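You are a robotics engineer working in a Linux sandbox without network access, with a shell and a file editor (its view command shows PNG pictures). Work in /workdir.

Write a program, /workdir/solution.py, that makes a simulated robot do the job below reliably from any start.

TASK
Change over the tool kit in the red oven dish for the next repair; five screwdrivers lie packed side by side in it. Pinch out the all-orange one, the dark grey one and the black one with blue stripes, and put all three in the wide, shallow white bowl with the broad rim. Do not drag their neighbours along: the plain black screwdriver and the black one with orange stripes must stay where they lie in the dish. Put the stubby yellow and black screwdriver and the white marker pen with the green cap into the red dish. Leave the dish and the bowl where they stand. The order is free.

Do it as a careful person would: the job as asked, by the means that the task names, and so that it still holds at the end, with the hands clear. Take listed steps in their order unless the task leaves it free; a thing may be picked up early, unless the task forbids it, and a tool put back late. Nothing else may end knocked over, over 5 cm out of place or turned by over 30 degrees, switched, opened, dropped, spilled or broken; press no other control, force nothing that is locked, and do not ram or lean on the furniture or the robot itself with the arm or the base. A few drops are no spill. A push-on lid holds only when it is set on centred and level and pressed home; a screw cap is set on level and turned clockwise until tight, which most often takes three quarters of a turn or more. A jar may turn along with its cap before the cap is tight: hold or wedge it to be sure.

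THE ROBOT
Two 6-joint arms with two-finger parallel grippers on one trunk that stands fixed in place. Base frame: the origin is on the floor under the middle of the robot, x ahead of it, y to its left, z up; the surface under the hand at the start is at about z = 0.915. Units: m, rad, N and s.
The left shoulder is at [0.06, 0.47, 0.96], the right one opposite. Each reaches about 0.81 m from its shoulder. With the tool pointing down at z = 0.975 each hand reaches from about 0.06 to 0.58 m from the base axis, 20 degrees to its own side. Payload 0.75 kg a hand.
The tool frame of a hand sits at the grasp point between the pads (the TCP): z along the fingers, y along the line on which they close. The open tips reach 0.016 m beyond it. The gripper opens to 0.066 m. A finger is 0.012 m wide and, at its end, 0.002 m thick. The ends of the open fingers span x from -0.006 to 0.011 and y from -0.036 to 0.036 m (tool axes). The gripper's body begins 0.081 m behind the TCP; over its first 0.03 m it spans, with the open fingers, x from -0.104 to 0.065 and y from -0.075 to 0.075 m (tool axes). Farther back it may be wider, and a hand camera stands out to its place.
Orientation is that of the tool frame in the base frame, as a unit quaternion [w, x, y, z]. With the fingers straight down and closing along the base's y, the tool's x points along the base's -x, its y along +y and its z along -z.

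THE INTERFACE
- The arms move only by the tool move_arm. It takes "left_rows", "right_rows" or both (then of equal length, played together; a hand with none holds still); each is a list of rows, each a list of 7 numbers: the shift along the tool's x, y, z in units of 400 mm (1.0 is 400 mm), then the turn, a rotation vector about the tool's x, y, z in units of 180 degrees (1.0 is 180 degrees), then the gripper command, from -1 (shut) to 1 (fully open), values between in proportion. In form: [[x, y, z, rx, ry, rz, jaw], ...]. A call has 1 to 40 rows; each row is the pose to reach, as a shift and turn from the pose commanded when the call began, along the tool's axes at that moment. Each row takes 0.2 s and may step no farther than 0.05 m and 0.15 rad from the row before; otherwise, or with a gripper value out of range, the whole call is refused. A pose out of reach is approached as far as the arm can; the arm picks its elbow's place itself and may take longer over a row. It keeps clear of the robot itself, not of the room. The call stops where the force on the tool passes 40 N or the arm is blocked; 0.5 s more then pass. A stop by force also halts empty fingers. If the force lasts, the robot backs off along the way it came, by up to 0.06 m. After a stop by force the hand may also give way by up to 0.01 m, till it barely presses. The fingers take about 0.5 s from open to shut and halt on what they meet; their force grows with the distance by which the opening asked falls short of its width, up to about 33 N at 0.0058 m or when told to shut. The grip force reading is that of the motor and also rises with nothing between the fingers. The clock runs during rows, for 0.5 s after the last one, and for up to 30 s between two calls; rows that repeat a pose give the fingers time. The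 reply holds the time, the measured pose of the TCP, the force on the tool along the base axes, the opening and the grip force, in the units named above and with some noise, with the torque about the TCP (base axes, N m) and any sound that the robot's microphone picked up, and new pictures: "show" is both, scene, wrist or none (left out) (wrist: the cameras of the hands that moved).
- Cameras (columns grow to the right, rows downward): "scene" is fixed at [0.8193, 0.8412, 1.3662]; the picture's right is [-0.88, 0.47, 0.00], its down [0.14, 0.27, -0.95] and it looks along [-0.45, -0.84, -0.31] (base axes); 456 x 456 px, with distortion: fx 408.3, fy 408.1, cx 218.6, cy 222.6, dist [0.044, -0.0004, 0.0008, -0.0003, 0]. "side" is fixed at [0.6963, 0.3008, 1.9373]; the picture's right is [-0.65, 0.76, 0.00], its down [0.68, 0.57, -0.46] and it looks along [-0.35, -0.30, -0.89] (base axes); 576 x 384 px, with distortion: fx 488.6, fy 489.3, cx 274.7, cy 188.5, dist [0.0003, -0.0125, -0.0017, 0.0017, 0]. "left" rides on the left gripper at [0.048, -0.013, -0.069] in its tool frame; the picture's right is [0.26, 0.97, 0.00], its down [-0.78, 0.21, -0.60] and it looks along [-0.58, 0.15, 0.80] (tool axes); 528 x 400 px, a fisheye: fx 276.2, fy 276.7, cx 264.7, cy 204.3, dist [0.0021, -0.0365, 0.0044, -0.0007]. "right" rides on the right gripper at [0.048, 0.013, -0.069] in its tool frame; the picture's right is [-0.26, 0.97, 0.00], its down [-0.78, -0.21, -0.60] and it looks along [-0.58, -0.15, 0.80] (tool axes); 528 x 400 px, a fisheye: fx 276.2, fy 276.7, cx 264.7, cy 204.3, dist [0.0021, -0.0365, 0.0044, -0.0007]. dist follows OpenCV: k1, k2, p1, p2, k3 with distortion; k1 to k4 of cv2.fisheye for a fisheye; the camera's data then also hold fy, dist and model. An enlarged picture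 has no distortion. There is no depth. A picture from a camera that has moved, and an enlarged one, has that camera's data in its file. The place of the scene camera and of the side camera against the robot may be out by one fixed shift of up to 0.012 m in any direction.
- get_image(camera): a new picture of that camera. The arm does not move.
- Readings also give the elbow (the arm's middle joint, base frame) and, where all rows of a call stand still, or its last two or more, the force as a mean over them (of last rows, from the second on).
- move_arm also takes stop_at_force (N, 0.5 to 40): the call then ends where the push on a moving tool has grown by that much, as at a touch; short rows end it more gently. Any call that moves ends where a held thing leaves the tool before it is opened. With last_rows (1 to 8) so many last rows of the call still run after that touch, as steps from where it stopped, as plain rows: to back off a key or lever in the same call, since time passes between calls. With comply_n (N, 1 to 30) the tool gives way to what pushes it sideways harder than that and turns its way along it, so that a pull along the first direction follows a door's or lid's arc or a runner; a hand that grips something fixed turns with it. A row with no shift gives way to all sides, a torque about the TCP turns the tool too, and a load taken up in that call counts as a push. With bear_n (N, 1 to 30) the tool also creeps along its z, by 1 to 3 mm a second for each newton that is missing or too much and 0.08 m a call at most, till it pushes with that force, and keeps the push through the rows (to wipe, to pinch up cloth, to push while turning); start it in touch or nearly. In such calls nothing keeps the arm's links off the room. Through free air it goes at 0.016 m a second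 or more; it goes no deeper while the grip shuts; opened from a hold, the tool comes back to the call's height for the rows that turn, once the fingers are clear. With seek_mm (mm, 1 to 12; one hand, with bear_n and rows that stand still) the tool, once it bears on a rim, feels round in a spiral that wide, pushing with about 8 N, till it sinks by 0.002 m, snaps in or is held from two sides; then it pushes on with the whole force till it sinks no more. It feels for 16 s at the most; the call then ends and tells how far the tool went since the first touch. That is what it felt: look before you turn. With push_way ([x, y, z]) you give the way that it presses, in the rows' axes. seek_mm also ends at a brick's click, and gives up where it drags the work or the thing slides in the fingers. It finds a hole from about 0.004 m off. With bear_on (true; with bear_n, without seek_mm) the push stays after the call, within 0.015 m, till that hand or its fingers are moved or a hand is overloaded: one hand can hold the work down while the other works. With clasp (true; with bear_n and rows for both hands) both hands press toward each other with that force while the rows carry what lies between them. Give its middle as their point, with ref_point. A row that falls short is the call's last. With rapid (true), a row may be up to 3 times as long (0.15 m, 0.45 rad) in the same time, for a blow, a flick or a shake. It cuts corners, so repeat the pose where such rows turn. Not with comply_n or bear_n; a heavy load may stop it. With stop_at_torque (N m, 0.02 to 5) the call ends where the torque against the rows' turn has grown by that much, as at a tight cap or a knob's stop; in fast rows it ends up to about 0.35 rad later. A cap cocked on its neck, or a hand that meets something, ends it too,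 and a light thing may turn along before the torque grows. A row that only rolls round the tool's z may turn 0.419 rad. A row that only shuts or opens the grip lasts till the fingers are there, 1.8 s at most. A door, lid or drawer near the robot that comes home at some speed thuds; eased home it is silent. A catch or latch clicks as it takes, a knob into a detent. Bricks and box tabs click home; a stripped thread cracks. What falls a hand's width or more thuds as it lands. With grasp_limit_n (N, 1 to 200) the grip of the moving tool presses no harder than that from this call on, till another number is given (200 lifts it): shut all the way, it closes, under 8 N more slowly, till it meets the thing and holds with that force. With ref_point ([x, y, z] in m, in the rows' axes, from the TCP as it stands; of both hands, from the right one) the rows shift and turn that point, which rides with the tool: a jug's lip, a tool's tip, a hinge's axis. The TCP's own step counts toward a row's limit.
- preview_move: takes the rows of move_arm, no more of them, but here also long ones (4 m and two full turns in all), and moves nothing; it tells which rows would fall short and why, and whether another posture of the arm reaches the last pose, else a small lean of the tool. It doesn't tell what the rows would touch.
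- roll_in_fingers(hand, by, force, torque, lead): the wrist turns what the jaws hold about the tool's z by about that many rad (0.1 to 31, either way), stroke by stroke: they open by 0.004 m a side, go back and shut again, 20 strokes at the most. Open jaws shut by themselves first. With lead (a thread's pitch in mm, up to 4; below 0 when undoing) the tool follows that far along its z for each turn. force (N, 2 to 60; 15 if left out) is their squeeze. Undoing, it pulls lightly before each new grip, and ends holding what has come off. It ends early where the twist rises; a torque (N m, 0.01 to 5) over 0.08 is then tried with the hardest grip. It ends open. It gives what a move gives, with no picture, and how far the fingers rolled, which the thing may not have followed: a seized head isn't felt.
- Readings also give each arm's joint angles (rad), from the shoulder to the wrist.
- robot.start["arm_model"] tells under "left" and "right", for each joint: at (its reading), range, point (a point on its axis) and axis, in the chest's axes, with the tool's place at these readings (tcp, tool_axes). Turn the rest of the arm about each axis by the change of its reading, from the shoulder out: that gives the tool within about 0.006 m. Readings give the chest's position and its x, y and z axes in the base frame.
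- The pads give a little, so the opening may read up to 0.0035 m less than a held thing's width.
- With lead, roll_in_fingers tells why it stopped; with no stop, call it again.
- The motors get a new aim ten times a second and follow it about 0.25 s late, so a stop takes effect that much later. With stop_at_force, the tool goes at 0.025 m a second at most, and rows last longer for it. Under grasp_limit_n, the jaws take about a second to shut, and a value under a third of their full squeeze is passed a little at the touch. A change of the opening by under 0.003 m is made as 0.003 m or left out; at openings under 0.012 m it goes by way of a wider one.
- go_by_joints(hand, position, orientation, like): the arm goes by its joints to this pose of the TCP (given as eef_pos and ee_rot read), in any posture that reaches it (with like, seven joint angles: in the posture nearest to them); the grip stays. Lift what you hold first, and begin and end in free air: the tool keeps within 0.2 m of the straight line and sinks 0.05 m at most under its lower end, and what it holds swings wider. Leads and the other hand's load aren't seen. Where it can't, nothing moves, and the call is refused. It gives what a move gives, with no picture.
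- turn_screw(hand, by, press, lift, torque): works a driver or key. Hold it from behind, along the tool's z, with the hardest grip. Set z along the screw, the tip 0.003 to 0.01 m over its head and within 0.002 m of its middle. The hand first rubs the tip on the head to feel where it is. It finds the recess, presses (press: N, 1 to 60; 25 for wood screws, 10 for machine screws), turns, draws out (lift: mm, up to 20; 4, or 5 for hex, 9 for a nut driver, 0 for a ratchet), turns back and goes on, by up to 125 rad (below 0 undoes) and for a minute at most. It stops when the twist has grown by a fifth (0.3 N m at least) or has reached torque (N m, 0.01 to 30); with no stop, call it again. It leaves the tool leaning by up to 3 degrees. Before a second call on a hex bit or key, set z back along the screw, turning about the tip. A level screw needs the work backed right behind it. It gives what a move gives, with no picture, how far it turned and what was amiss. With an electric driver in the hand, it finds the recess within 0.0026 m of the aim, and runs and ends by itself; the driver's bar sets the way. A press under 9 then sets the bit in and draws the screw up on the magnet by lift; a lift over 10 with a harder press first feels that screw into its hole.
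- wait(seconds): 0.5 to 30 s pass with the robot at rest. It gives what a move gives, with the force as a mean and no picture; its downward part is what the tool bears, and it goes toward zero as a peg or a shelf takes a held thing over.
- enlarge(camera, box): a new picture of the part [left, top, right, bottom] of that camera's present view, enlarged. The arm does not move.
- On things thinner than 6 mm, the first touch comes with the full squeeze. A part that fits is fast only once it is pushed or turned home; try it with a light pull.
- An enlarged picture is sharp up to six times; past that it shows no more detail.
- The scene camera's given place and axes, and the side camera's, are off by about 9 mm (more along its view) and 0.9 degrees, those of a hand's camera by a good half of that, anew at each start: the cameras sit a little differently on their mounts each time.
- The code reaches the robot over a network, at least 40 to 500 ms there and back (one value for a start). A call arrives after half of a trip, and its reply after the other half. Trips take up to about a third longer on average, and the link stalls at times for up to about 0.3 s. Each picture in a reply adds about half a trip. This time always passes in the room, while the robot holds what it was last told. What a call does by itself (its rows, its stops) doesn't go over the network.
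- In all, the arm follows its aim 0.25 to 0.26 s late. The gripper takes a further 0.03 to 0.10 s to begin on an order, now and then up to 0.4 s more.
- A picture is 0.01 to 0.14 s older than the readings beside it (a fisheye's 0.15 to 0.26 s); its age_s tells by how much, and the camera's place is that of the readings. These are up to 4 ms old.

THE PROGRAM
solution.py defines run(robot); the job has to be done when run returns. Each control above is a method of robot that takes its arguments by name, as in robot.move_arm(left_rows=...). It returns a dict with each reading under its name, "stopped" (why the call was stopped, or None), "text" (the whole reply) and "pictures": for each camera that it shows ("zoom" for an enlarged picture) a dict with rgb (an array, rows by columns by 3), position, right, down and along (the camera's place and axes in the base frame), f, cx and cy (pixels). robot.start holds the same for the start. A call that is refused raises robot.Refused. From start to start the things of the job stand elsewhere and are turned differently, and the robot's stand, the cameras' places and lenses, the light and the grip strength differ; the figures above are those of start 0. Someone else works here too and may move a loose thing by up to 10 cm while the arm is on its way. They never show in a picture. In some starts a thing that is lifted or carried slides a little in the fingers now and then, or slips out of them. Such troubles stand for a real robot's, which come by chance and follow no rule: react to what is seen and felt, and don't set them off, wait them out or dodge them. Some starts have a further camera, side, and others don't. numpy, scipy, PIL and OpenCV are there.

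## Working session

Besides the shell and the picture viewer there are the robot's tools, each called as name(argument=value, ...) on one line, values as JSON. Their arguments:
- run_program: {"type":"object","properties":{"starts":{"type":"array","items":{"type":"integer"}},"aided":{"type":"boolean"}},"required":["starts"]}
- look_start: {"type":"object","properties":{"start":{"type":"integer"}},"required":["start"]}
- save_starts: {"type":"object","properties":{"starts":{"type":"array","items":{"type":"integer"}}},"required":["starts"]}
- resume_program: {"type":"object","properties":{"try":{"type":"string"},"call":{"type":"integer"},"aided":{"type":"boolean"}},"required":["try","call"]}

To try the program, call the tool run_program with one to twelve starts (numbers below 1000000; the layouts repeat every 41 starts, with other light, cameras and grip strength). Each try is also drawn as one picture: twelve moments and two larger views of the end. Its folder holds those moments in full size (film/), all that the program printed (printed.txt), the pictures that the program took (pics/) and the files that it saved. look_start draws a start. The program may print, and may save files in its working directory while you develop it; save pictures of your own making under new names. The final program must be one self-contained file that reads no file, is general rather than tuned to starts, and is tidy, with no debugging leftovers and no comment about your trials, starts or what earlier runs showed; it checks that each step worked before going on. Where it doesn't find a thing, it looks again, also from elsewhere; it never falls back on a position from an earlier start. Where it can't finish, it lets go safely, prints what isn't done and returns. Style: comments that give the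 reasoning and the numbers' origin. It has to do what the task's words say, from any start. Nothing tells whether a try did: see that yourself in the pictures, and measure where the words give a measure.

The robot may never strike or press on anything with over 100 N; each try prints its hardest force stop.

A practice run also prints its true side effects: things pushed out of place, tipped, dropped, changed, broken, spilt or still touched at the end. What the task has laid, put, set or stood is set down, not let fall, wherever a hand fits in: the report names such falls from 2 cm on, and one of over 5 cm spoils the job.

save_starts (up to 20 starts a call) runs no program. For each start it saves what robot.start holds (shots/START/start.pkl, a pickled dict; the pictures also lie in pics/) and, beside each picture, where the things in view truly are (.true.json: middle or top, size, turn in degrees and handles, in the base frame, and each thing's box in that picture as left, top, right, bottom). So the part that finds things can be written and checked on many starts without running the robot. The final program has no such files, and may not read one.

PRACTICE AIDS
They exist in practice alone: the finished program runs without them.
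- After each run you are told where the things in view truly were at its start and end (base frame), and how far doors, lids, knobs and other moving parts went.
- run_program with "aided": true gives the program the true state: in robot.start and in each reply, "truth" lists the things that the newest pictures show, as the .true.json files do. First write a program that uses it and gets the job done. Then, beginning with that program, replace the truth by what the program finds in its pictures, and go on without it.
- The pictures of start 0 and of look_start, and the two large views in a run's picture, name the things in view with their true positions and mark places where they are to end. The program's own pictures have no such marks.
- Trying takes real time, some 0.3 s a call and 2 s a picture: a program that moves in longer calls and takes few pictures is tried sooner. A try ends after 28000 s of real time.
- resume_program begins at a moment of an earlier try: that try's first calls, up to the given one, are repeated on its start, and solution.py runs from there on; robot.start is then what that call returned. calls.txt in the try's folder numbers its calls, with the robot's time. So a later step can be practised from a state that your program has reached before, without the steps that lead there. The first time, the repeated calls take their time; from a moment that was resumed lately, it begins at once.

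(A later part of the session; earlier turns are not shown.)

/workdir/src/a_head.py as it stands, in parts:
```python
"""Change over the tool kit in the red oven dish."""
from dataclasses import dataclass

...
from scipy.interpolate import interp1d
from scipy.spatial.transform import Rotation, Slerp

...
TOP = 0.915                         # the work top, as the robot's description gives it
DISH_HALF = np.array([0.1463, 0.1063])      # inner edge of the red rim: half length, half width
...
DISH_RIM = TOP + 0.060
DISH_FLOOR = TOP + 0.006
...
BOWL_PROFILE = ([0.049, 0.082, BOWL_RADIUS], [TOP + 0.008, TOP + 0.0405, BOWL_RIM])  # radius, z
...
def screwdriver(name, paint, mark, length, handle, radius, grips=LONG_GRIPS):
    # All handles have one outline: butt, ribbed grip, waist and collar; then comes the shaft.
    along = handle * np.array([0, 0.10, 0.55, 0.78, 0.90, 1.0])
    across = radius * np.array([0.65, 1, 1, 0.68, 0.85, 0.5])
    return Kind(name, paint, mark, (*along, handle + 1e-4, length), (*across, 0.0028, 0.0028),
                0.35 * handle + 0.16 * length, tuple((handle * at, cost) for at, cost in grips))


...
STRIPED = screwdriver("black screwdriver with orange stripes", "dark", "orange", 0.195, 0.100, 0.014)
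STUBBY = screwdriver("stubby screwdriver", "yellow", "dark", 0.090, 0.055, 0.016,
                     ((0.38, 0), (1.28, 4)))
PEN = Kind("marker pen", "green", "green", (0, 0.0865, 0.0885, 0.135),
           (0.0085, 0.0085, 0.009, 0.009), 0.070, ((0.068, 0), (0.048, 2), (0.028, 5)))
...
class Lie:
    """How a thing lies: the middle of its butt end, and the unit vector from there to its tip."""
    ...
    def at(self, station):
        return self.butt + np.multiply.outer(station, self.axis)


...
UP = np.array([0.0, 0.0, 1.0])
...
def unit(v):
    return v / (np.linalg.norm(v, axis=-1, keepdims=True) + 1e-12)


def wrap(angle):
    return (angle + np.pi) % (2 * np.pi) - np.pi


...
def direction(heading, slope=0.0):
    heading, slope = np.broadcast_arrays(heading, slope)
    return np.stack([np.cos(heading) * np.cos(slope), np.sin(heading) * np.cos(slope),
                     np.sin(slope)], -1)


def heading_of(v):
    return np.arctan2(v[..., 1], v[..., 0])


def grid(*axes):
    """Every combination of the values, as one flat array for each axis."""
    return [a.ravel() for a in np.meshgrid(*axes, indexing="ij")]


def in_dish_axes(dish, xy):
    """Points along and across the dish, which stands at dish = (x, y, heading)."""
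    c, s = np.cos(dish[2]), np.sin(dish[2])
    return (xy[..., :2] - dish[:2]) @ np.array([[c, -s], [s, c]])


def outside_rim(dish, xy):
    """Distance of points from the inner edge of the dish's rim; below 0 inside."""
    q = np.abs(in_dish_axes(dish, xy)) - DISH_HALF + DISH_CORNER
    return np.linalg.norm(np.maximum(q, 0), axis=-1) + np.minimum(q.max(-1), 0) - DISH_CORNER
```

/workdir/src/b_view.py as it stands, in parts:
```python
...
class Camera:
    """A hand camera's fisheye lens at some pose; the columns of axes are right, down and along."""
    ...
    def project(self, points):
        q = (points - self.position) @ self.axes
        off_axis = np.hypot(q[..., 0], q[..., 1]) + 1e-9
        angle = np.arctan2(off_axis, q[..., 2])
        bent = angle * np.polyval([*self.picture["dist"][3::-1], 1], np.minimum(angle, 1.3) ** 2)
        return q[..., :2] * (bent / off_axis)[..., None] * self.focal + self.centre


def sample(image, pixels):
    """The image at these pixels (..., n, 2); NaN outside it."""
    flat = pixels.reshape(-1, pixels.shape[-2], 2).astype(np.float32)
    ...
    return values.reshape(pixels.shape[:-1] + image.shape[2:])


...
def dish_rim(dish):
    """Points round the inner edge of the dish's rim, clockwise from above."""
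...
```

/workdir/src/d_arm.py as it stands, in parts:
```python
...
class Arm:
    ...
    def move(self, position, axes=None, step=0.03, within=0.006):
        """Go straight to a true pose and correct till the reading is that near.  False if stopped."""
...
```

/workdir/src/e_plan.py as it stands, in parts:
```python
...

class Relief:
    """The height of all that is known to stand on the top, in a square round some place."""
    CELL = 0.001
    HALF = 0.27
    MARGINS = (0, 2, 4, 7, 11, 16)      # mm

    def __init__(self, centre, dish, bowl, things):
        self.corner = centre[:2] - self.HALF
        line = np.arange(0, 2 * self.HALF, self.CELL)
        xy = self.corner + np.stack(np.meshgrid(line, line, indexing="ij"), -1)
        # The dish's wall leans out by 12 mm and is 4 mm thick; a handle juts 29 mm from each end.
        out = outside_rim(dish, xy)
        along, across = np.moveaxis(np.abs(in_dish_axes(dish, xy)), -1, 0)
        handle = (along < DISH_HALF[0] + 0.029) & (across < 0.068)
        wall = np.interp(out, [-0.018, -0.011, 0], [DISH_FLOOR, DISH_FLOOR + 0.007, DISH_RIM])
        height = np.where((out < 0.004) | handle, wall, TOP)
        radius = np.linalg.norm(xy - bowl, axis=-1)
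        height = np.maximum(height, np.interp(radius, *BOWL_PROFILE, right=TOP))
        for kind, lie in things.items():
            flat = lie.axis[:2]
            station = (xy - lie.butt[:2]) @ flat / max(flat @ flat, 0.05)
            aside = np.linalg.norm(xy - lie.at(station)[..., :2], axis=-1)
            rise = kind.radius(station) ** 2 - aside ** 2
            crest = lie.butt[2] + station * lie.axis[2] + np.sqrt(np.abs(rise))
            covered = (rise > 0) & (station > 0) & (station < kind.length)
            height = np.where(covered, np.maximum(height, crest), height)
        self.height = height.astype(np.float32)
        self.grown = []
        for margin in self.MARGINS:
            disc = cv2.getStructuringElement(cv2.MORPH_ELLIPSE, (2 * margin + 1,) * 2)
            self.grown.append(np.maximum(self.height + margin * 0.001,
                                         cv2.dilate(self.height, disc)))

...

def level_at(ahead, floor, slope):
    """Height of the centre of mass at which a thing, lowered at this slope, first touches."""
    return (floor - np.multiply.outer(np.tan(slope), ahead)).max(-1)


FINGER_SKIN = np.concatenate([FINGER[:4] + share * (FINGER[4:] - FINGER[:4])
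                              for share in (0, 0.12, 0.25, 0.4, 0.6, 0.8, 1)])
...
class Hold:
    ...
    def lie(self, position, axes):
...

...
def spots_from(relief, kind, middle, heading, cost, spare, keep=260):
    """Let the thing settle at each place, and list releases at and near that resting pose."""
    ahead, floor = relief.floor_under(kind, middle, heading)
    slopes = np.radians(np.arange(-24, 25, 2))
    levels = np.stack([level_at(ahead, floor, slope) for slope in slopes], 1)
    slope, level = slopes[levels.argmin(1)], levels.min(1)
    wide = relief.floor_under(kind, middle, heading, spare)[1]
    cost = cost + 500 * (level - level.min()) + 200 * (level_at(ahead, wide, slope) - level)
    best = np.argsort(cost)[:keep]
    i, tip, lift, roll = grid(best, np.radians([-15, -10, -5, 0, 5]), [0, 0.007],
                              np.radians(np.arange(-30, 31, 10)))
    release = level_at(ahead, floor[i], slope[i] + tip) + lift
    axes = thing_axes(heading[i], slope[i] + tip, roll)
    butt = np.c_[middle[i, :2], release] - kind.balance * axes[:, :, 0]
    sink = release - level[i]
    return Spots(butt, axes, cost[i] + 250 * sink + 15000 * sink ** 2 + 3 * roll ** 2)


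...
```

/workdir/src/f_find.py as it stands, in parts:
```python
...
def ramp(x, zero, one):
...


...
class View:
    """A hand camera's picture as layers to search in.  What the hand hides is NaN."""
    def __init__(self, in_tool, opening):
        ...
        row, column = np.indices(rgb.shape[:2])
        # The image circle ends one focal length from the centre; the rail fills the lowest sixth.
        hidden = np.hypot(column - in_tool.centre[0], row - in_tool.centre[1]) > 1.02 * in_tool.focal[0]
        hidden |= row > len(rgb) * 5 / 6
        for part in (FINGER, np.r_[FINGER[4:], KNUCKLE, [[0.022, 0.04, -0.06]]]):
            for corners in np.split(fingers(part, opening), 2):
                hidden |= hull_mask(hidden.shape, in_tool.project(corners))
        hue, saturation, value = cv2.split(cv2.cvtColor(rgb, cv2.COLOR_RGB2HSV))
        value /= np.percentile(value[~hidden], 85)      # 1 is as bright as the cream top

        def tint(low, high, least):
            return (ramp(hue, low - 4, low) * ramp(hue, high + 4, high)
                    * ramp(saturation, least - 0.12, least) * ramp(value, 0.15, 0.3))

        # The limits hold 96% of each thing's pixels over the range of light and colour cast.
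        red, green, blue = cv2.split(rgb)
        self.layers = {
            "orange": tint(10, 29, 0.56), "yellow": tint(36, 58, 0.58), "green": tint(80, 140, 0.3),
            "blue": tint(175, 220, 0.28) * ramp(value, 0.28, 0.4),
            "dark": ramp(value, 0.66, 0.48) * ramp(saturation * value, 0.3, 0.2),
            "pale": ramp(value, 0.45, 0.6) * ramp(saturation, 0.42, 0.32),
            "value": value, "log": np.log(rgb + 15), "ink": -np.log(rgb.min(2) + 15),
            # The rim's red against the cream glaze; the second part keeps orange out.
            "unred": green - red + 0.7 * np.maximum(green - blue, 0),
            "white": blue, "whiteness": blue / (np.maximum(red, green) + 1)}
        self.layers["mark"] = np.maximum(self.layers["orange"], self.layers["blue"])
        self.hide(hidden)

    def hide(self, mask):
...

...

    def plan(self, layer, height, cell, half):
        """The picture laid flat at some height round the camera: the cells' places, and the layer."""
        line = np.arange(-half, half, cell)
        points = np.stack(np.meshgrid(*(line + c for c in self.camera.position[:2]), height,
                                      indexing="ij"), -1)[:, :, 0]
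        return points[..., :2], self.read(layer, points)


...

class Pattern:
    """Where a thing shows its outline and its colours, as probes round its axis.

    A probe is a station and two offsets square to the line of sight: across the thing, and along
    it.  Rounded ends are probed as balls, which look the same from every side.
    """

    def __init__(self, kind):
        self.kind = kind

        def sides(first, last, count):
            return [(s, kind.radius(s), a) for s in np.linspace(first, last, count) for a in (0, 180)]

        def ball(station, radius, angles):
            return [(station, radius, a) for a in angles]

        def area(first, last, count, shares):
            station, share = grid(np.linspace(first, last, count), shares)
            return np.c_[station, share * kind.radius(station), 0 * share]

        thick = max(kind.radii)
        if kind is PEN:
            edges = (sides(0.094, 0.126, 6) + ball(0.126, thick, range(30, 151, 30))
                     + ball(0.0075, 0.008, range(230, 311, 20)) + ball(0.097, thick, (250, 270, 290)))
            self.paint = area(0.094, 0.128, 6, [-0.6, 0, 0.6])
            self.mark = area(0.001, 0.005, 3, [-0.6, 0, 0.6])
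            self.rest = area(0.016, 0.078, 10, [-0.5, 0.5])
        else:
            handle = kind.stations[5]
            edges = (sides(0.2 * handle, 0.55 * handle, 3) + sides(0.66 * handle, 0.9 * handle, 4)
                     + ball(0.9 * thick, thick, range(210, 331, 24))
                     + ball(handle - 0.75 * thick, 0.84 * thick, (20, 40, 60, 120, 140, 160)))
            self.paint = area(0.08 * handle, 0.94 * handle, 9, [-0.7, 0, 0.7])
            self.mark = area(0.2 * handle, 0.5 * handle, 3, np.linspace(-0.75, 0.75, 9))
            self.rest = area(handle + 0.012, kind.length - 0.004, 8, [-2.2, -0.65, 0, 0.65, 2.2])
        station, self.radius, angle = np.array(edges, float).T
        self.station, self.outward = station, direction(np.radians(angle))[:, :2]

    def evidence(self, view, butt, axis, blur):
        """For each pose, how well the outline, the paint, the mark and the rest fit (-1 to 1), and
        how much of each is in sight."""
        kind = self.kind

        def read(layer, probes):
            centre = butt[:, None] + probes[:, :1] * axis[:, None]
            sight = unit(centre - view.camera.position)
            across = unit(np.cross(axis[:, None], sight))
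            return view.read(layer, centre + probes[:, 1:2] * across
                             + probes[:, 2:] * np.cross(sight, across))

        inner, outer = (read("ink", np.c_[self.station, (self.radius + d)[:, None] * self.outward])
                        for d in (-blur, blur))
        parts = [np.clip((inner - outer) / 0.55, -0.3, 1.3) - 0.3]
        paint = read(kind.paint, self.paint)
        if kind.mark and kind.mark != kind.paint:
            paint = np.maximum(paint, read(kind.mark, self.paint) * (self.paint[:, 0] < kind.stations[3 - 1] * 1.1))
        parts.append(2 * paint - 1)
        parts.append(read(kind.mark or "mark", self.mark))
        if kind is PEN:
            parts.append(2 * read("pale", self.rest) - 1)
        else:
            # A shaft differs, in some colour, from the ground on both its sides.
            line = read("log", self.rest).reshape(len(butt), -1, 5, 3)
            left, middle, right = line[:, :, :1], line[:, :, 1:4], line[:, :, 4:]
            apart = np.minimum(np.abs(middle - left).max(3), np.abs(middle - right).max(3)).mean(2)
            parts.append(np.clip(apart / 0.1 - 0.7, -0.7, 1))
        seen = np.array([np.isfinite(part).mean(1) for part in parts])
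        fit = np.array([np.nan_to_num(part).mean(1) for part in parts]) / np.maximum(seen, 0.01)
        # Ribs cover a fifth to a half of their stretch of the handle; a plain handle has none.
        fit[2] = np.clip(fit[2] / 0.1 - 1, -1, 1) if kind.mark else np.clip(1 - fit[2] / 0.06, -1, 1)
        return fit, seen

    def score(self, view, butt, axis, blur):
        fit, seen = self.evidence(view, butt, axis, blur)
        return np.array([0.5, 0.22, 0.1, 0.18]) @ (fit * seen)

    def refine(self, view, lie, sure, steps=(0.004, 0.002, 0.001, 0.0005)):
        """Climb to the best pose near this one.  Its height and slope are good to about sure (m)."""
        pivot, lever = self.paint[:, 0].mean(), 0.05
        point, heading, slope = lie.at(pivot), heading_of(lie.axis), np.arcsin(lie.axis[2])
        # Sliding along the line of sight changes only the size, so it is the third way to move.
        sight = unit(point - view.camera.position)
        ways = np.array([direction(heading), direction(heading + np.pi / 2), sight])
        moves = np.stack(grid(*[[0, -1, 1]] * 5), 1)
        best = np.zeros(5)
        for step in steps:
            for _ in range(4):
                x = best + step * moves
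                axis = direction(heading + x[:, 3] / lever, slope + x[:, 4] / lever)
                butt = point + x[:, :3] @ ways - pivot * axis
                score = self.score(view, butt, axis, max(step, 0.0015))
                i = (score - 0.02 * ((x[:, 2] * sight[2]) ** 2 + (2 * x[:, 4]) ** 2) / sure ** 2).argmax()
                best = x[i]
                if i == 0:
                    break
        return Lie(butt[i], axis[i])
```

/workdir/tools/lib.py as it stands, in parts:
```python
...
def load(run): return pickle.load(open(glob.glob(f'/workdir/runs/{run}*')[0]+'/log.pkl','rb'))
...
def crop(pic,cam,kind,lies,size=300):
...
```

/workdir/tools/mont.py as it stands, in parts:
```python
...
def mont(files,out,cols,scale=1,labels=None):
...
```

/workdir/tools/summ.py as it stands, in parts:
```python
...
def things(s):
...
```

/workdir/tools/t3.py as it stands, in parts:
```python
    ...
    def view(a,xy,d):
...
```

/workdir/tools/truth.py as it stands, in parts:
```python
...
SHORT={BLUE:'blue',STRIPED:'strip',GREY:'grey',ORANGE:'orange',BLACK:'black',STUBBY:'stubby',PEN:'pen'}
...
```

View /workdir/view/a.png

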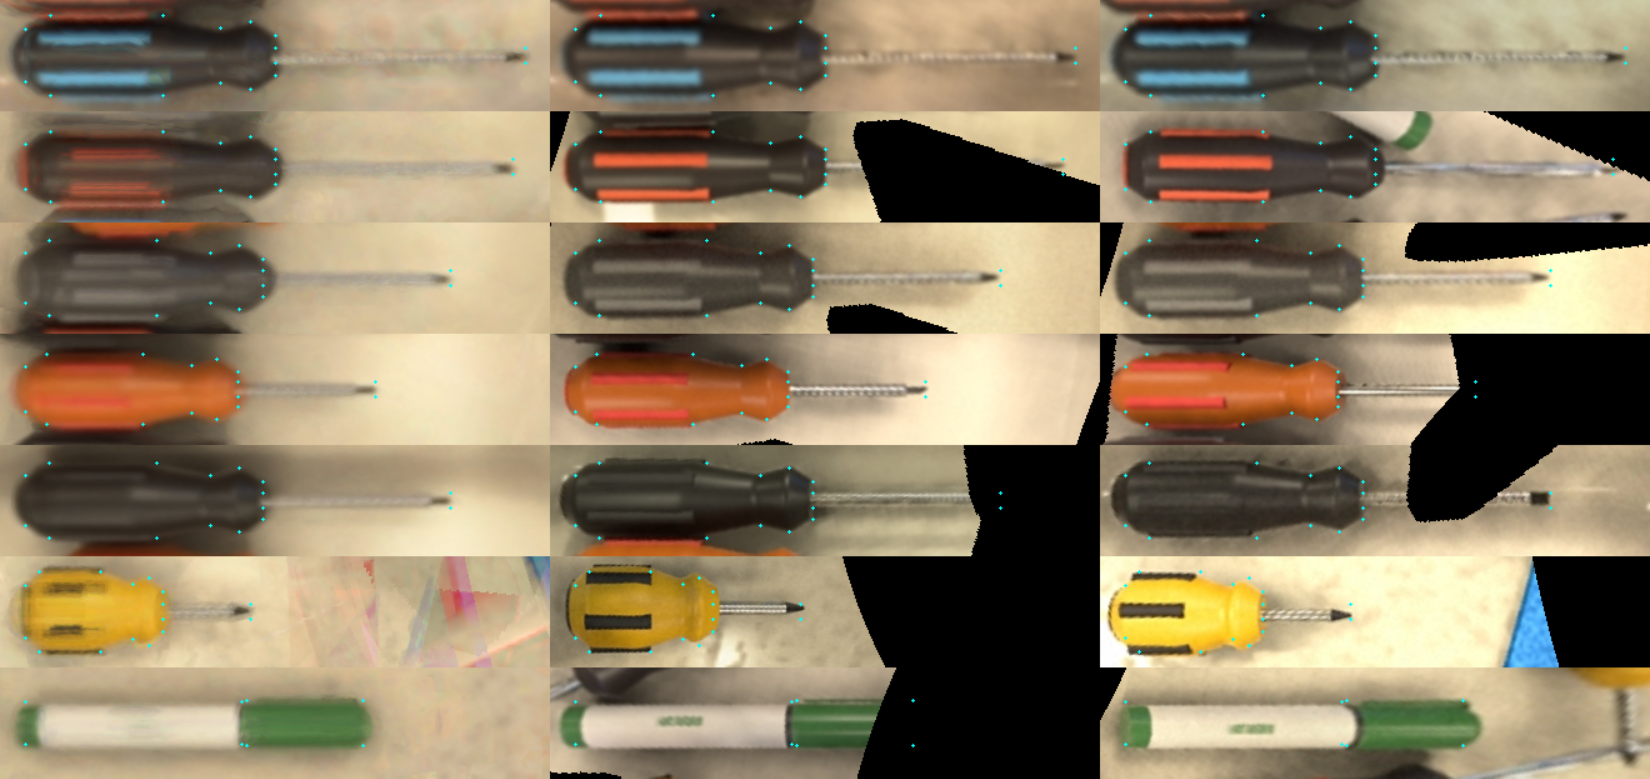

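```bash
cd /workdir && python - <<'E'
s=open('src/f_find.py').read()
a=s.index('class Pattern:')
s=s[:a]+'''class Pattern:
    """Where a kind of thing shows its outline and its colours, as probes round its axis."""
    WEIGHTS = np.array([0.5, 0.2, 0.08, 0.22])      # outline, paint, mark, rest

    def __init__(self, kind):
        self.kind = kind

        def sides(first, last, count):
            return [(s, kind.radius(s), 0, a) for s in np.linspace(first, last, count) for a in (0, 180)]

        def end(station, radius, rounding, angles):
            inward = -rounding * np.sign(np.sin(np.radians(angles[0])))
            return [(station + inward, radius - rounding, rounding, a) for a in angles]

        def area(first, last, count, shares):
            station, share = grid(np.linspace(first, last, count), shares)
            return np.c_[station, share * kind.radius(station), np.zeros((len(share), 2))]

        # A probe: the station and radius of a ring round the axis, a further step outward from
        # it, and the direction of both in the picture (0 across the thing, 90 toward its tip).
        thick = max(kind.radii)
        if kind is PEN:
            self.edges = (sides(0.094, 0.128, 6) + sides(0.004, 0.004, 1)
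                          + end(0.135, thick, 0.002, (45, 70, 90, 110, 135))
                          + end(0, 0.0075, 0.002, (225, 250, 270, 290, 315)))
            self.paint = area(0.096, 0.128, 6, [-0.6, 0, 0.6])
            self.mark = area(-0.002, 0.006, 3, [-0.6, 0, 0.6])
            self.rest = area(0.018, 0.076, 10, [-0.7, 0.7])
        else:
            handle = kind.stations[5]
            self.edges = (sides(0.2 * handle, 0.55 * handle, 3) + sides(0.66 * handle, 0.9 * handle, 4)
                          + end(-0.001, thick, 0.6 * thick, (205, 230, 255, 285, 310, 335))
                          + end(handle, 0.85 * thick, 0.6 * thick, (20, 35, 50, 130, 145, 160)))
            self.paint = area(0.08 * handle, 0.94 * handle, 9, [-0.7, 0, 0.7])
            self.mark = area(0.15 * handle, 0.45 * handle, 3, np.linspace(-0.9, 0.9, 11))
            self.rest = area(handle + 0.012, kind.length - 0.004, 8, [-1.8, -0.6, 0, 0.6, 1.8])
        self.edges = np.array(self.edges, float)
        self.middle = self.paint[:, 0].mean()

    def evidence(self, view, butt, axis, blur):
        """For each pose: how well the outline, the paint, the mark and the rest fit (-1 to 1), and
        what share of each is in sight.  The outline may be off by blur."""
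        kind, axis = self.kind, axis[:, None]

        def read(layer, probes, outward=0.0):
            station, radius, step, angle = probes.T[..., None]
            centre = butt[:, None] + station * axis
            sight = unit(centre - view.camera.position)
            across = unit(np.cross(axis, sight))
            way = np.cos(np.radians(angle)) * across + np.sin(np.radians(angle)) * np.cross(sight, across)
            on_ring = unit(way - (way * axis).sum(-1, keepdims=True) * axis)
            return view.read(layer, centre + radius * on_ring + (step + outward) * way)

        # Paint is darker than the ground in some colour, by a factor of 2 (0.7 in ink) or more.
        outline = np.clip((read("ink", self.edges, -blur) - read("ink", self.edges, blur)) / 0.55,
                          -0.3, 1.3) - 0.3
        paint = read(kind.paint, self.paint)
        if kind.mark:
            ribbed = self.paint[:, 0] < self.mark[:, 0].max() + 0.015
            paint = np.maximum(paint, ribbed * read(kind.mark, self.paint))
        if kind is PEN:
            rest = 2 * read("pale", self.rest) - 1
        else:
            # A shaft differs, in some colour, from the ground on both its sides.
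            line = read("log", self.rest).reshape(len(butt), -1, 5, 3)
            left, middle, right = line[:, :, :1], line[:, :, 1:4], line[:, :, 4:]
            apart = np.minimum(np.abs(middle - left).max(3), np.abs(middle - right).max(3)).mean(2)
            rest = np.clip(apart / 0.12 - 0.6, -0.6, 1)
        parts = outline, 2 * paint - 1, read(kind.mark or "mark", self.mark), rest
        seen = np.array([np.isfinite(part).mean(1) for part in parts])
        fit = np.array([np.nan_to_num(part).mean(1) for part in parts]) / np.maximum(seen, 0.01)
        # Ribs cover a fifth to a half of their stretch of the handle; a plain handle has none.
        fit[2] = np.clip(fit[2] / 0.06 - 1, -1, 1) * (1 if kind.mark else -1)
        return fit, seen

    def score(self, view, butt, axis, blur):
        fit, seen = self.evidence(view, butt, axis, blur)
        return self.WEIGHTS @ (fit * seen)

    def refine(self, view, lie, sure):
        """The best pose within about 1 cm of this one, whose height is good to about sure (m)."""
        point, heading, slope = lie.at(self.middle), heading_of(lie.axis), np.arcsin(lie.axis[2])
        # Sliding along the line of sight changes only the size, so it is the third way to move.
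        # The last two turn the thing; they are given as the shift at 5 cm from the middle.
        sight = unit(point - view.camera.position)
        ways = np.array([direction(heading), direction(heading + np.pi / 2), sight])
        wide = np.stack(grid(0.003 * np.arange(-3, 4), 0.002 * np.arange(-5, 6), 0,
                             0.002 * np.arange(-4, 5), 0), 1)
        near = np.stack(grid(*[[0, -1, 1]] * 5), 1)
        best = np.zeros(5)
        for moves in (wide, 0.0015 * near, 0.001 * near, 0.001 * near, 0.0005 * near):
            x = best + moves
            axis = direction(heading + x[:, 3] / 0.05, slope + x[:, 4] / 0.05)
            butt = point + x[:, :3] @ ways - self.middle * axis
            i = (self.score(view, butt, axis, 0.0018) - 150 * (x[:, [0, 1, 3]] ** 2).sum(1)
                 - 0.02 * ((x[:, 2] * sight[2]) ** 2 + (2 * x[:, 4]) ** 2) / sure ** 2).argmax()
            best = x[i]
        return Lie(butt[i], axis[i])
'''
open('src/f_find.py','w').write(s)
s=open('src/a_head.py').read()
s=s.replace("(*across, 0.0028, 0.0028)","(*across, 0.0026, 0.0026)")
open('src/a_head.py','w').write(s)
E
python tools/ev1.py 2
cat > tools/ev1v.py <<'E'
exec(open('/workdir/tools/lib.py').read())
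D=pickle.load(open('/tmp/data.pkl','rb')); R=pickle.load(open('/tmp/R.pkl','rb'))
K={v:k for k,v in SHORT.items()}; ims=[];lab=[]
for n,r in R.items():
    r=np.array(r); k=K[n]
    for i in np.argsort(-np.hypot(r[:,0],r[:,1]))[[0,1,3]]:
        d=D[int(r[i,-1])]; t=d['truth'][n]; a=direction(np.radians(t['yaw'])); lie=Lie(np.array(t['centre'])-a*k.length/2,a)
        g=lie.at(k.grips[0][0])+(r[i,0]*a+r[i,1]*np.cross(UP,a)+r[i,2]*UP)/1e3; ax=direction(heading_of(a)+np.radians(r[i,3]),np.radians(r[i,4]))
        ims.append(crop(d['pic'],Camera(d['pic'],*d['cam']),k,[lie,Lie(g-ax*k.grips[0][0],ax)],220)); lab.append('%s %s %d'%(n,d['run'][-8:],d['i']))
mont(ims,'view/a.png',7,1,lab)
E
python tools/ev1v.py
```

```text
435 26.746777772903442
blue 47 err med [-0.7  2.3 -0.5 -0.3  0. ] sd [2.3 2.6 1.  1.  0.5] max [9. 7. 3. 3. 1.]
    fit p2 [0.1 0.8 1.  0. ] p15 [0.21 0.9  1.   0.29] med [0.5  0.98 1.   0.48]
strip 63 err med [-0.6  1.3 -0.4 -0.3  0.6] sd [1.9 1.3 1.  1.6 0.6] max [8. 4. 2. 5. 2.]
    fit p2 [ 0.23  0.82  1.   -0.02] p15 [0.33 0.94 1.   0.15] med [0.48 0.98 1.   0.88]
grey 63 err med [ 0.1  0.8 -0.5 -0.   0.6] sd [1.7 1.3 0.9 0.9 0.5] max [6. 4. 2. 3. 1.]
    fit p2 [ 0.01  0.77 -0.09  0.26] p15 [0.14 0.89 0.71 0.52] med [0.23 0.95 0.98 0.8 ]
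orange 111 err med [-0.3  0.7 -0.3  0.4  0.6] sd [1.8 1.2 0.9 1.1 0.5] max [8. 6. 3. 3. 1.]
    fit p2 [0.21 0.88 1.   0.36] p15 [0.28 0.95 1.   0.57] med [0.46 0.98 1.   0.85]
black 110 err med [-0.5  0.7 -0.9  0.   0.6] sd [2.3 3.4 1.1 2.3 0.6] max [10. 23.  3. 14.  2.]
    fit p2 [ 0.18  0.89 -0.14  0.  ] p15 [0.28 0.98 0.64 0.35] med [0.37 1.   1.   0.53]
stubby 29 err med [-0.6  0.1 -0.4 -0.4  0. ] sd [1.7 1.5 0.8 1.3 0.5] max [4. 4. 2. 3. 1.]
    fit p2 [ 0.5   0.65 -1.    0.27] p15 [ 0.72  0.95 -1.    0.54] med [0.84 0.99 0.77 0.8 ]
pen 12 err med [-1.   1.9  0.2 -0.1  0. ] sd [1.4 4.  0.8 4.1 0.4] max [ 2. 10.  2. 11.  1.]
    fit p2 [ 0.35  0.49 -1.   -0.16] p15 [ 0.47  0.71 -1.    0.  ] med [0.63 1.   0.   1.  ]
```

View /workdir/view/a.png

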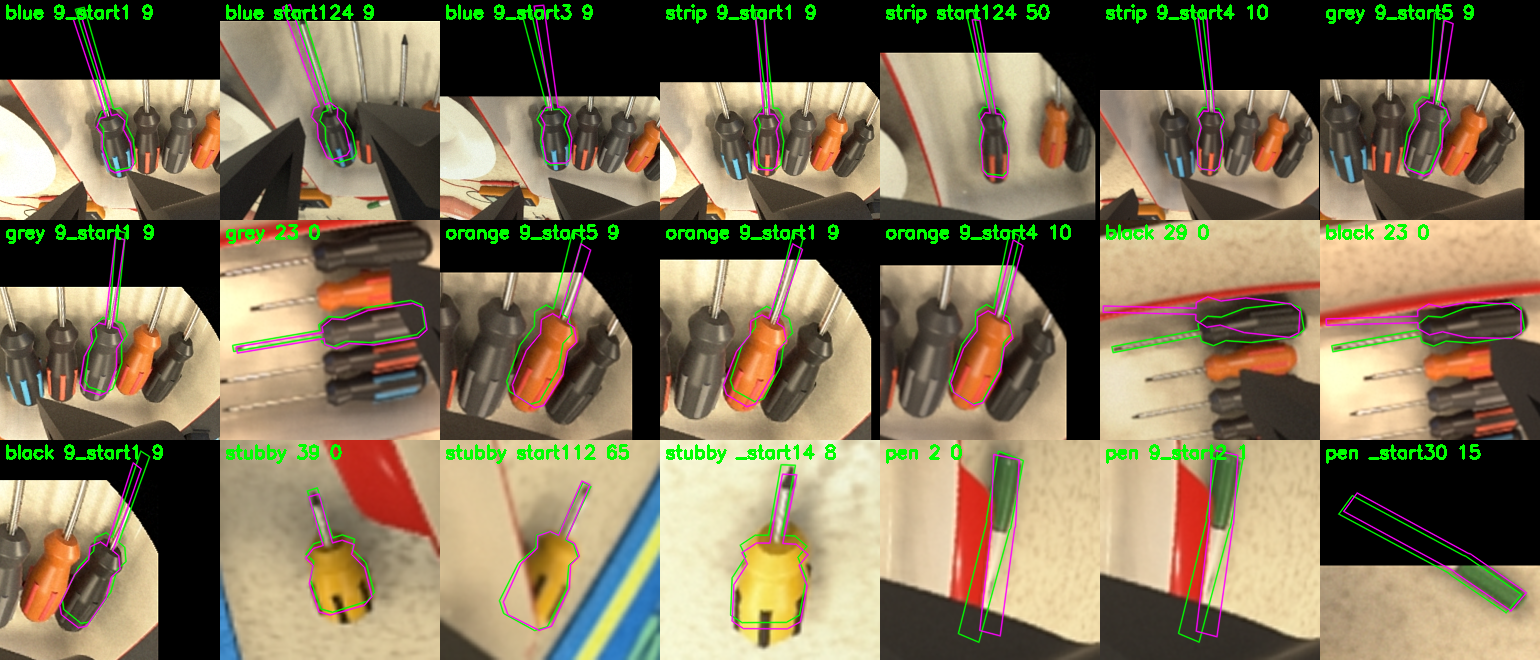

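```bash
cd /workdir && python - <<'E'
s=open('src/e_plan.py').read()
a=s.index('class Relief:'); b=s.index('        for kind, lie in things.items():')
s=s[:a]+'''def ground(dish, bowl, xy):
    """Height of the bare top, dish or bowl at these places."""
    # The dish's wall leans out by 12 mm and is 4 mm thick; a handle juts 29 mm from each end.
    out = outside_rim(dish, xy)
    along, across = np.moveaxis(np.abs(in_dish_axes(dish, xy)), -1, 0)
    handle = (along < DISH_HALF[0] + 0.029) & (across < 0.068)
    wall = np.interp(out, [-0.018, -0.011, 0], [DISH_FLOOR, DISH_FLOOR + 0.007, DISH_RIM])
    well = np.interp(np.linalg.norm(xy[..., :2] - bowl, axis=-1), *BOWL_PROFILE, right=TOP)
    return np.maximum(np.where((out < 0.004) | handle, wall, TOP), well)


def level_at(ahead, floor, slope):
    """Height of the centre of mass at which a thing, lowered at this slope, first touches.

    ahead are stations counted from that centre, floor the lowest that the axis can be at each.
    """
    return (floor - np.multiply.outer(np.tan(slope), ahead)).max(-1)


def settle(ahead, floor):
    """The slope at which the centre of mass gets lowest, and its height then."""
    slopes = np.radians(np.arange(-24, 25, 2))
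    levels = np.stack([level_at(ahead, floor, slope) for slope in slopes], -1)
    return slopes[levels.argmin(-1)], levels.min(-1)


class Relief:
    """The height of all that is known to stand on the top, in a square round some place."""
    CELL = 0.001
    HALF = 0.27
    MARGINS = (0, 2, 4, 7, 11, 16)      # mm

    def __init__(self, centre, dish, bowl, things):
        self.corner = centre[:2] - self.HALF
        line = np.arange(0, 2 * self.HALF, self.CELL)
        xy = self.corner + np.stack(np.meshgrid(line, line, indexing="ij"), -1)
        height = ground(dish, bowl, xy)
'''+s[b:]
a=s.index('def level_at(ahead, floor, slope):\n    """Height of the centre of mass at which a thing, lowered at this slope, first touches."""'); b=s.index('FINGER_SKIN = np.conc')
s=s[:a]+s[b:]
s=s.replace('''    slopes = np.radians(np.arange(-24, 25, 2))
    levels = np.stack([level_at(ahead, floor, slope) for slope in slopes], 1)
    slope, level = slopes[levels.argmin(1)], levels.min(1)
    wide''','''    slope, level = settle(ahead, floor)
    wide''')
open('src/e_plan.py','w').write(s)

s=open('src/f_find.py').read()
s=s.replace('''        value /= np.percentile(value[~hidden], 85)      # 1 is as bright as the cream top
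''','''        light = np.percentile(value[~hidden], 85)       # as bright as the cream top
        value /= light
''')
s=s.replace('''"yellow": tint(36, 58, 0.58), "green": tint(80, 140, 0.3),
''','''"yellow": tint(36, 58, 0.58),
            "green": ramp((green - np.maximum(red, blue)) / light, 0.015, 0.06),
''')
s=s.replace('''            "pale": ramp''','''            "dim": ramp(value, 0.8, 0.55),
            "pale": ramp''')
a=s.index("        self.hide(hidden)"); b=s.index("    def plan(self")
s=s[:a]+'''        self.veil = np.where(hidden, np.nan, 0).astype(np.float32)

    def without(self, mask):
        """The same view with more of it hidden."""
        view = copy(self)
        view.veil = np.where(mask, np.nan, self.veil)
        return view

    def beside(self, dish, inside):
        """Only what is seen through the dish's opening, or only what is seen past the dish."""
        if inside:
            opening = self.covered(dish_rim(dish)).astype(np.uint8)
            return self.without(cv2.erode(opening, np.ones((7, 7))) == 0)
        along, across = grid([-1, 1], [-1, 1])
        handles = (np.r_[dish[:2], DISH_RIM] + np.outer(along, (DISH_HALF[0] + 0.025) * direction(dish[2]))
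                   + np.outer(across, 0.06 * direction(dish[2] + np.pi / 2)))
        return self.without(self.covered(np.r_[dish_rim(dish), handles]))

    def covered(self, points):
        """The pixels that the hull of these points covers."""
        hull = ConvexHull(points[:, :2]).vertices
        ring = interp1d(np.arange(len(hull) + 1), points[np.r_[hull, hull[0]]], axis=0)
        pixels = self.camera.project(ring(np.arange(0, len(hull), 0.2)))
        return cv2.fillPoly(np.zeros(self.veil.shape, np.uint8), [np.rint(pixels).astype(np.int32)], 1) > 0

    def layer(self, name):
        return (self.layers[name].T + self.veil.T).T

    def read(self, name, points):
        pixels = self.camera.project(points)
        return (sample(self.layers[name], pixels).T + sample(self.veil, pixels).T).T

'''+s[b:]
s+='''
    def resting(self, view, dish, bowl, point, heading):
        """Butts and axes of the thing at rest, with its middle in line with these points."""
        kind, sight = self.kind, point - view.camera.position
        station = np.linspace(0, kind.length, 14)
        for _ in range(2):
            line = point[:, None] + (station - self.middle)[:, None] * direction(heading)[:, None]
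            slope, level = settle(station - kind.balance, ground(dish, bowl, line) + kind.radius(station))
            height = level + (self.middle - kind.balance) * np.sin(slope)
            point = point + sight * ((height - point[:, 2]) / sight[:, 2])[:, None]
        axis = direction(heading, slope)
        return point - self.middle * axis, axis

    def search(self, view, dish, bowl):
        """The poses in this view that look most like the thing."""
        kind, height = self.kind, TOP + 0.022
        xy, paint = view.plan(kind.paint, height, 0.004, 0.4)
        seeds = cv2.blur(np.nan_to_num(paint), (3, 3)) > 0.5
        if kind.mark and kind is not PEN:
            mark = np.nan_to_num(view.plan(kind.mark, height, 0.004, 0.4)[1])
            seeds &= cv2.dilate(mark, np.ones((13, 13))) > 0.5
        # A thing has pale ground near it; the floor and the robot's own base have not.
        seeds &= cv2.blur(np.nan_to_num(view.plan("pale", height, 0.004, 0.4)[1]), (41, 41)) > 0.15
        xy = xy[::2, ::2][seeds[::2, ::2]]
        xy = xy[np.argsort(np.linalg.norm(xy - view.camera.position[:2], axis=1))[:900]]
        if not len(xy):
            return []
        i, heading = grid(np.arange(len(xy)), np.radians(np.arange(0, 360, 15)))
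        butt, axis = self.resting(view, dish, bowl, np.c_[xy[i], np.full(len(i), height)], heading)
        score = self.score(view, butt, axis, 0.005)
        found = []
        while len(found) < 8 and score.max() > 0.2:
            best = score.argmax()
            lie = self.refine(view, Lie(butt[best], axis[best]), 0.003)
            again = self.resting(view, dish, bowl, lie.at([self.middle]), heading_of(lie.axis[None]))
            found.append(self.refine(view, Lie(again[0][0], again[1][0]), 0.003))
            score[(np.linalg.norm(xy[i] - xy[i[best]], axis=1) < 0.015) & (axis @ axis[best] > 0.9)] = -1
        return found
'''
open('src/f_find.py','w').write(s)
s=open('src/a_head.py').read()
s=s.replace('from dataclasses','from copy import copy\nfrom dataclasses').replace('from scipy.spatial.transform','from scipy.spatial import ConvexHull\nfrom scipy.spatial.transform').replace('"yellow", "dark", 0.090','"yellow", "dim", 0.090')
open('src/a_head.py','w').write(s)
E
cat > tools/ev2.py <<'E'
exec(open('/workdir/tools/lib.py').read())
D=pickle.load(open('/tmp/data.pkl','rb'))
K={v:k for k,v in SHORT.items()}; PT={k:Pattern(k) for k in SHORT}
from multiprocessing import Pool
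cv2.setNumThreads(1)
def one(j):
    d=D[j]; out=[]
    v=View(Camera(d['pic'],*d['tool']),d['opening']); v.camera=Camera(d['pic'],*d['cam'])
    for inside in(True,False):
        w=v.beside(d['dish'],inside)
        for n,k in K.items():
            if n=='black': continue
            t0=time.time(); F=PT[k].search(w,d['dish'],d['bowl']); dt=time.time()-t0
            for e in F:
                fit,seen=PT[k].evidence(w,e.butt[None],e.axis[None],.0018)
                err=[np.linalg.norm((e.at(k.length/2)-d['truth'][m]['centre'])[:2])+.05*abs(wrap(heading_of(e.axis)-np.radians(d['truth'][m]['yaw']))) for m in ([n] if n!='grey' else ['grey','black']) if m in d['truth']]
                out.append((j,n,inside,e.butt,e.axis,fit[:,0],seen[:,0],min(err+[1]),dt))
    return out
ids=[j for j,d in enumerate(D) if d['grip']<10 and d['sd'][:3].max()<.03 and (d['run'][:3]=='012' and d['i']>0 or j%int(sys.argv[1])==0)]
t0=time.time()
with Pool(2) as p: R=sum(p.map(one,ids,4),[])
print(len(ids),time.time()-t0); pickle.dump(R,open('/tmp/R2.pkl','wb'))
E
OMP_NUM_THREADS=1 python tools/ev2.py 8
```

```text
101 296.3089747428894
```

```bash
cd /workdir && cat > tools/ev2v.py <<'E'
exec(open('/workdir/tools/lib.py').read())
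D=pickle.load(open('/tmp/data.pkl','rb')); R=pickle.load(open('/tmp/R2.pkl','rb'))
K={v:k for k,v in SHORT.items()}; ims=[];lab=[]; W=Pattern.WEIGHTS
sc=lambda r:W@(r[5]*r[6])
for n,k in K.items():
    rs=[r for r in R if r[1]==n]
    if not rs: continue
    best={}
    for r in rs:
        if r[7]<.016:
            key=(r[0],tuple(np.round(r[3][:2]/.04)))if n=='grey' else r[0]
            if key not in best or sc(r)>sc(best[key]): best[key]=r
    T=[r for r in best.values() if r[6][:2].min()>.8]; F=sorted([r for r in rs if r[7]>.03],key=lambda r:-sc(r))
    print(n,'true',len(T),np.percentile([sc(r) for r in T],[0,5,20,50]).round(2),'false',np.round([sc(r) for r in F[:8]],2),'t',np.mean([r[8] for r in rs]).round(2))
    for r in F[:4]+sorted(T,key=sc)[:3]:
        d=D[r[0]]; ims.append(crop(d['pic'],Camera(d['pic'],*d['cam']),k,[Lie(r[3],r[4])],200)); lab.append('%s %.2f %s'%(n[:3],sc(r),'T' if r[7]<.02 else 'F'))
        cv2.putText(ims[-1],' '.join('%.1f'%x for x in r[5]),(2,192),0,.5,(0,255,255),1)
mont(ims,'view/a.png',7,1,lab)
E
python tools/ev2v.py
```

```text
blue true 33 [0.32 0.4  0.57 0.65] false [0.74 0.65 0.64 0.63 0.62 0.6  0.58 0.58] t 1.03
strip true 30 [0.5  0.51 0.57 0.63] false [0.72 0.71 0.67 0.67 0.67 0.67 0.67 0.67] t 1.1
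grey true 47 [0.34 0.39 0.45 0.5 ] false [0.82 0.78 0.78 0.76 0.7  0.69 0.68 0.68] t 1.02
orange true 41 [0.39 0.45 0.51 0.57] false [0.77 0.77 0.76 0.74 0.74 0.71 0.71 0.71] t 1.02
stubby true 46 [0.55 0.61 0.67 0.74] false [0.73 0.7  0.69 0.69 0.68 0.68 0.67 0.67] t 1.01
pen true 10 [0.68 0.71 0.74 0.84] false [0.7  0.7  0.68 0.68 0.68 0.64 0.64 0.63] t 0.58
```

View /workdir/view/a.png

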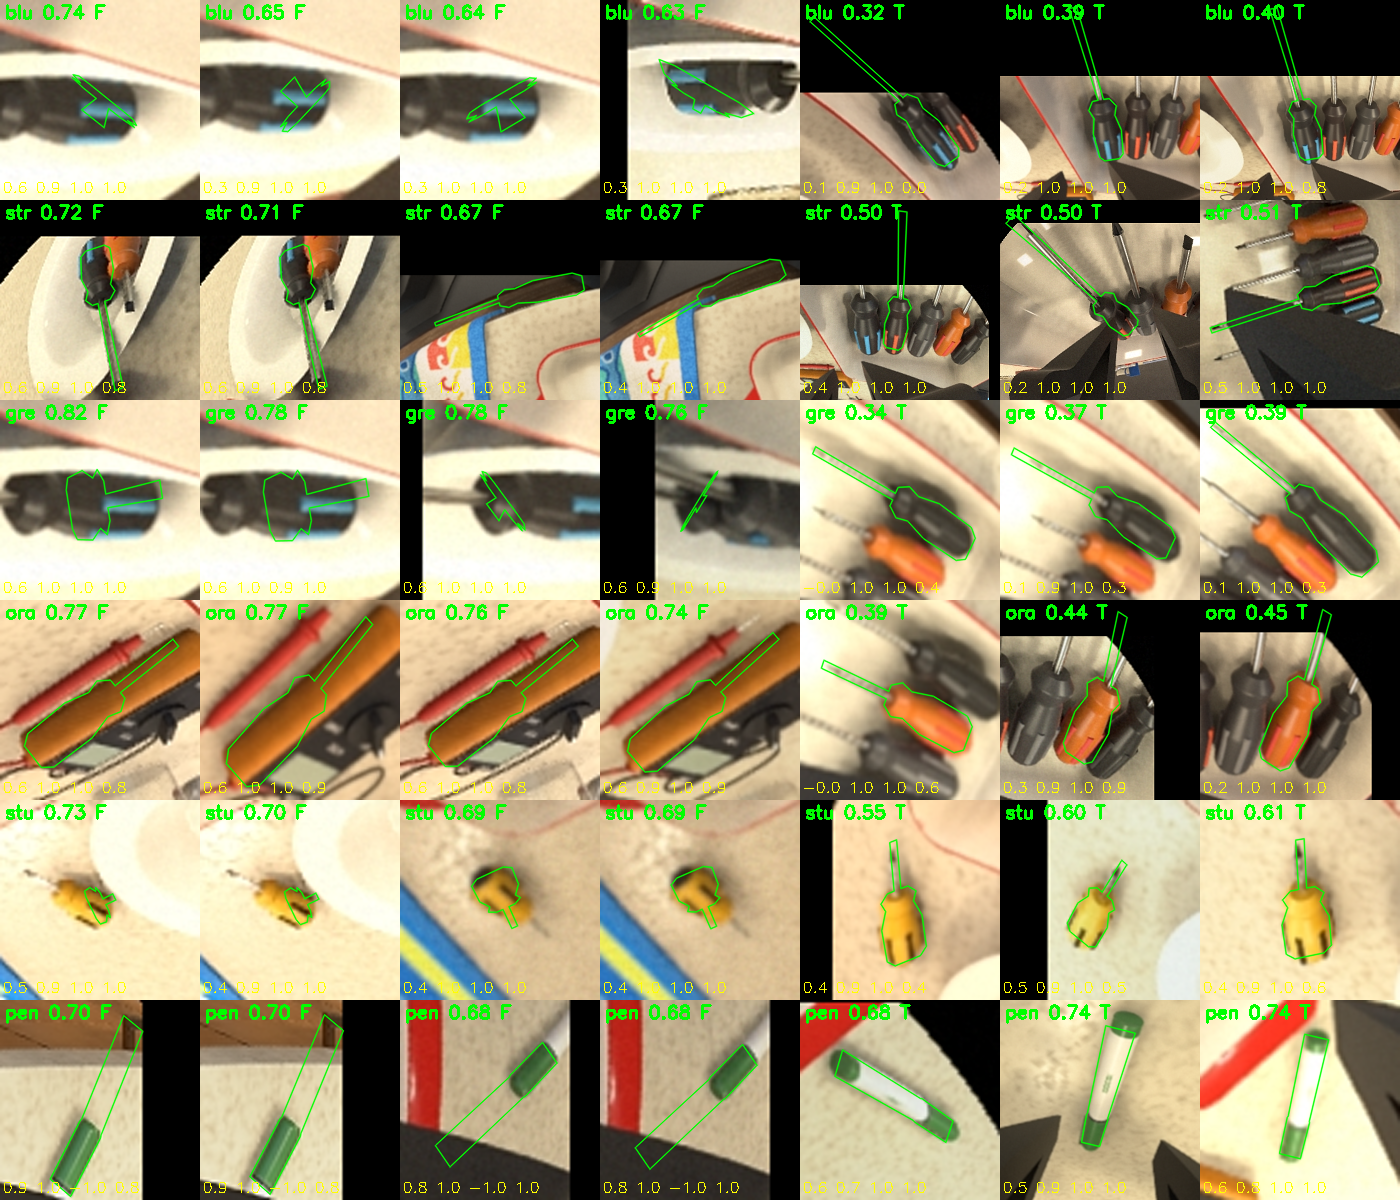

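```bash
cd /workdir && python - <<'E'
s=open('src/f_find.py').read()
s=s.replace('"orange": tint(10, 29, 0.56)','"orange": tint(10, 26, 0.56)')
s=s.replace('''        self.layers["mark"] = np.maximum(self.layers["orange"], self.layers["blue"])
''','')
a=s.index("    def evidence(self"); b=s.index("    def refine(self")
s=s[:a]+'''    def evidence(self, view, butt, axis, slack=0.0):
        """For each pose: how well the outline, the paint, the mark and the rest fit (-1 to 1), and
        what share of each is in sight.  The outline may be off by slack."""
        kind, axis = self.kind, axis[:, None]

        def place(probes):
            station, radius, step, angle = probes.T[..., None]
            centre = butt[:, None] + station * axis
            sight = unit(centre - view.camera.position)
            across = unit(np.cross(axis, sight))
            way = np.cos(np.radians(angle)) * across + np.sin(np.radians(angle)) * np.cross(sight, across)
            return centre + radius * unit(way - (way * axis).sum(-1, keepdims=True) * axis) + step * way, way

        # An edge is smeared over up to 5 px, and 2.5 px are 0.009 of the distance.
        points, outward = place(self.edges)
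        blur = slack + 0.0005 + 0.008 * np.linalg.norm(points - view.camera.position, axis=-1, keepdims=True)
        # Paint is darker than the ground in some colour, by a factor of 2 (0.7 in ink) or more.
        contrast = view.read("ink", points - blur * outward) - view.read("ink", points + blur * outward)
        outline = np.clip(contrast / 0.55, -0.3, 1.3) - 0.3

        points = place(self.paint)[0]
        paint = view.read(kind.paint, points)
        if kind.mark:
            ribbed = self.paint[:, 0] < self.mark[:, 0].max() + 0.015
            paint = np.maximum(paint, ribbed * view.read(kind.mark, points))

        # Ribs cover a fifth to a half of their stretch, and no handle has another one's ribs.
        points = place(self.mark)[0]
        mark = view.read(kind.mark, points) - 0.06 if kind.mark else 0.06
        for other in {"orange", "blue"} - {kind.mark}:
            mark = mark - view.read(other, points) * (kind.paint == "dark")

        points = place(self.rest)[0]
        if kind is PEN:
            rest = 2 * view.read("pale", points) - 1
        else:
            # A shaft differs, in some colour, from the pale ground on both its sides.
            line = view.read("log", points).reshape(len(butt), -1, 5, 3)
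            left, middle, right = line[:, :, :1], line[:, :, 1:4], line[:, :, 4:]
            apart = np.minimum(np.abs(middle - left).max(3), np.abs(middle - right).max(3)).mean(2)
            pale = view.read("pale", points).reshape(len(butt), -1, 5)[:, :, ::4].min(2)
            rest = 1.6 * pale * ramp(apart, 0.02, 0.17) - 0.6

        parts = outline, 2 * paint - 1, mark, rest
        seen = np.array([np.isfinite(part).mean(1) for part in parts])
        fit = np.array([np.nan_to_num(part).mean(1) for part in parts]) / np.maximum(seen, 0.01)
        fit[2] = np.clip(fit[2] / 0.06, -1, 1)
        return fit, seen

    def score(self, view, butt, axis, slack=0.0):
        fit, seen = self.evidence(view, butt, axis, slack)
        return self.WEIGHTS @ (fit * seen)

'''+s[b:]
s=s.replace("self.score(view, butt, axis, 0.0018)","self.score(view, butt, axis)").replace("self.score(view, butt, axis, 0.005)","self.score(view, butt, axis, 0.003)")
s=s.replace('''        xy = xy[::2, ::2][seeds[::2, ::2]]
        xy = xy[np.argsort(np.linalg.norm(xy - view.camera.position[:2], axis=1))[:900]]
''','''        seeds &= view.is_steep(np.dstack([xy, np.full(seeds.shape, height)]))
        xy = xy[::2, ::2][seeds[::2, ::2]]
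''')
s=s.replace('''    def layer(self, name):''','''    def is_steep(self, points):
        """Seen from less than 33 degrees above the top, a long thing's outline says too little."""
        return unit(self.camera.position - points)[..., 2] > 0.55

    def layer(self, name):''')
s=s.replace('''"pale": ramp(value, 0.45, 0.6) * ramp(saturation, 0.42, 0.32)''','''"pale": ramp(value, 0.35, 0.5) * ramp(saturation, 0.5, 0.4)''')
s=s.replace("while len(found) < 8","while len(found) < 6")
open('src/f_find.py','w').write(s)
E
sed -i 's/,\.0018)/)/' tools/ev2.py; sed -i 's/,\.002)/)/g' tools/ev1.py; OMP_NUM_THREADS=1 python tools/ev2.py 8; python tools/ev2v.py
```

```text
101 181.62891459465027
blue true 31 [0.38 0.41 0.66 0.72] false [0.57 0.57 0.55 0.55 0.55 0.55 0.54 0.54] t 0.78
strip true 23 [0.5  0.52 0.61 0.68] false [0.64 0.64 0.61 0.61 0.59 0.56 0.56 0.55] t 0.83
grey true 55 [0.37 0.45 0.5  0.57] false [0.67 0.65 0.62 0.62 0.62 0.62 0.62 0.61] t 0.91
orange true 39 [0.46 0.55 0.6  0.68] false [0.5  0.5  0.48 0.47 0.44 0.44 0.44 0.44] t 0.72
stubby true 47 [0.75 0.81 0.86 0.91] false [0.73 0.68 0.68 0.68 0.67 0.67 0.67 0.67] t 0.77
pen true 9 [0.8  0.82 0.86 0.89] false [0.74 0.73 0.73 0.71 0.71 0.7  0.69 0.68] t 0.4
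```

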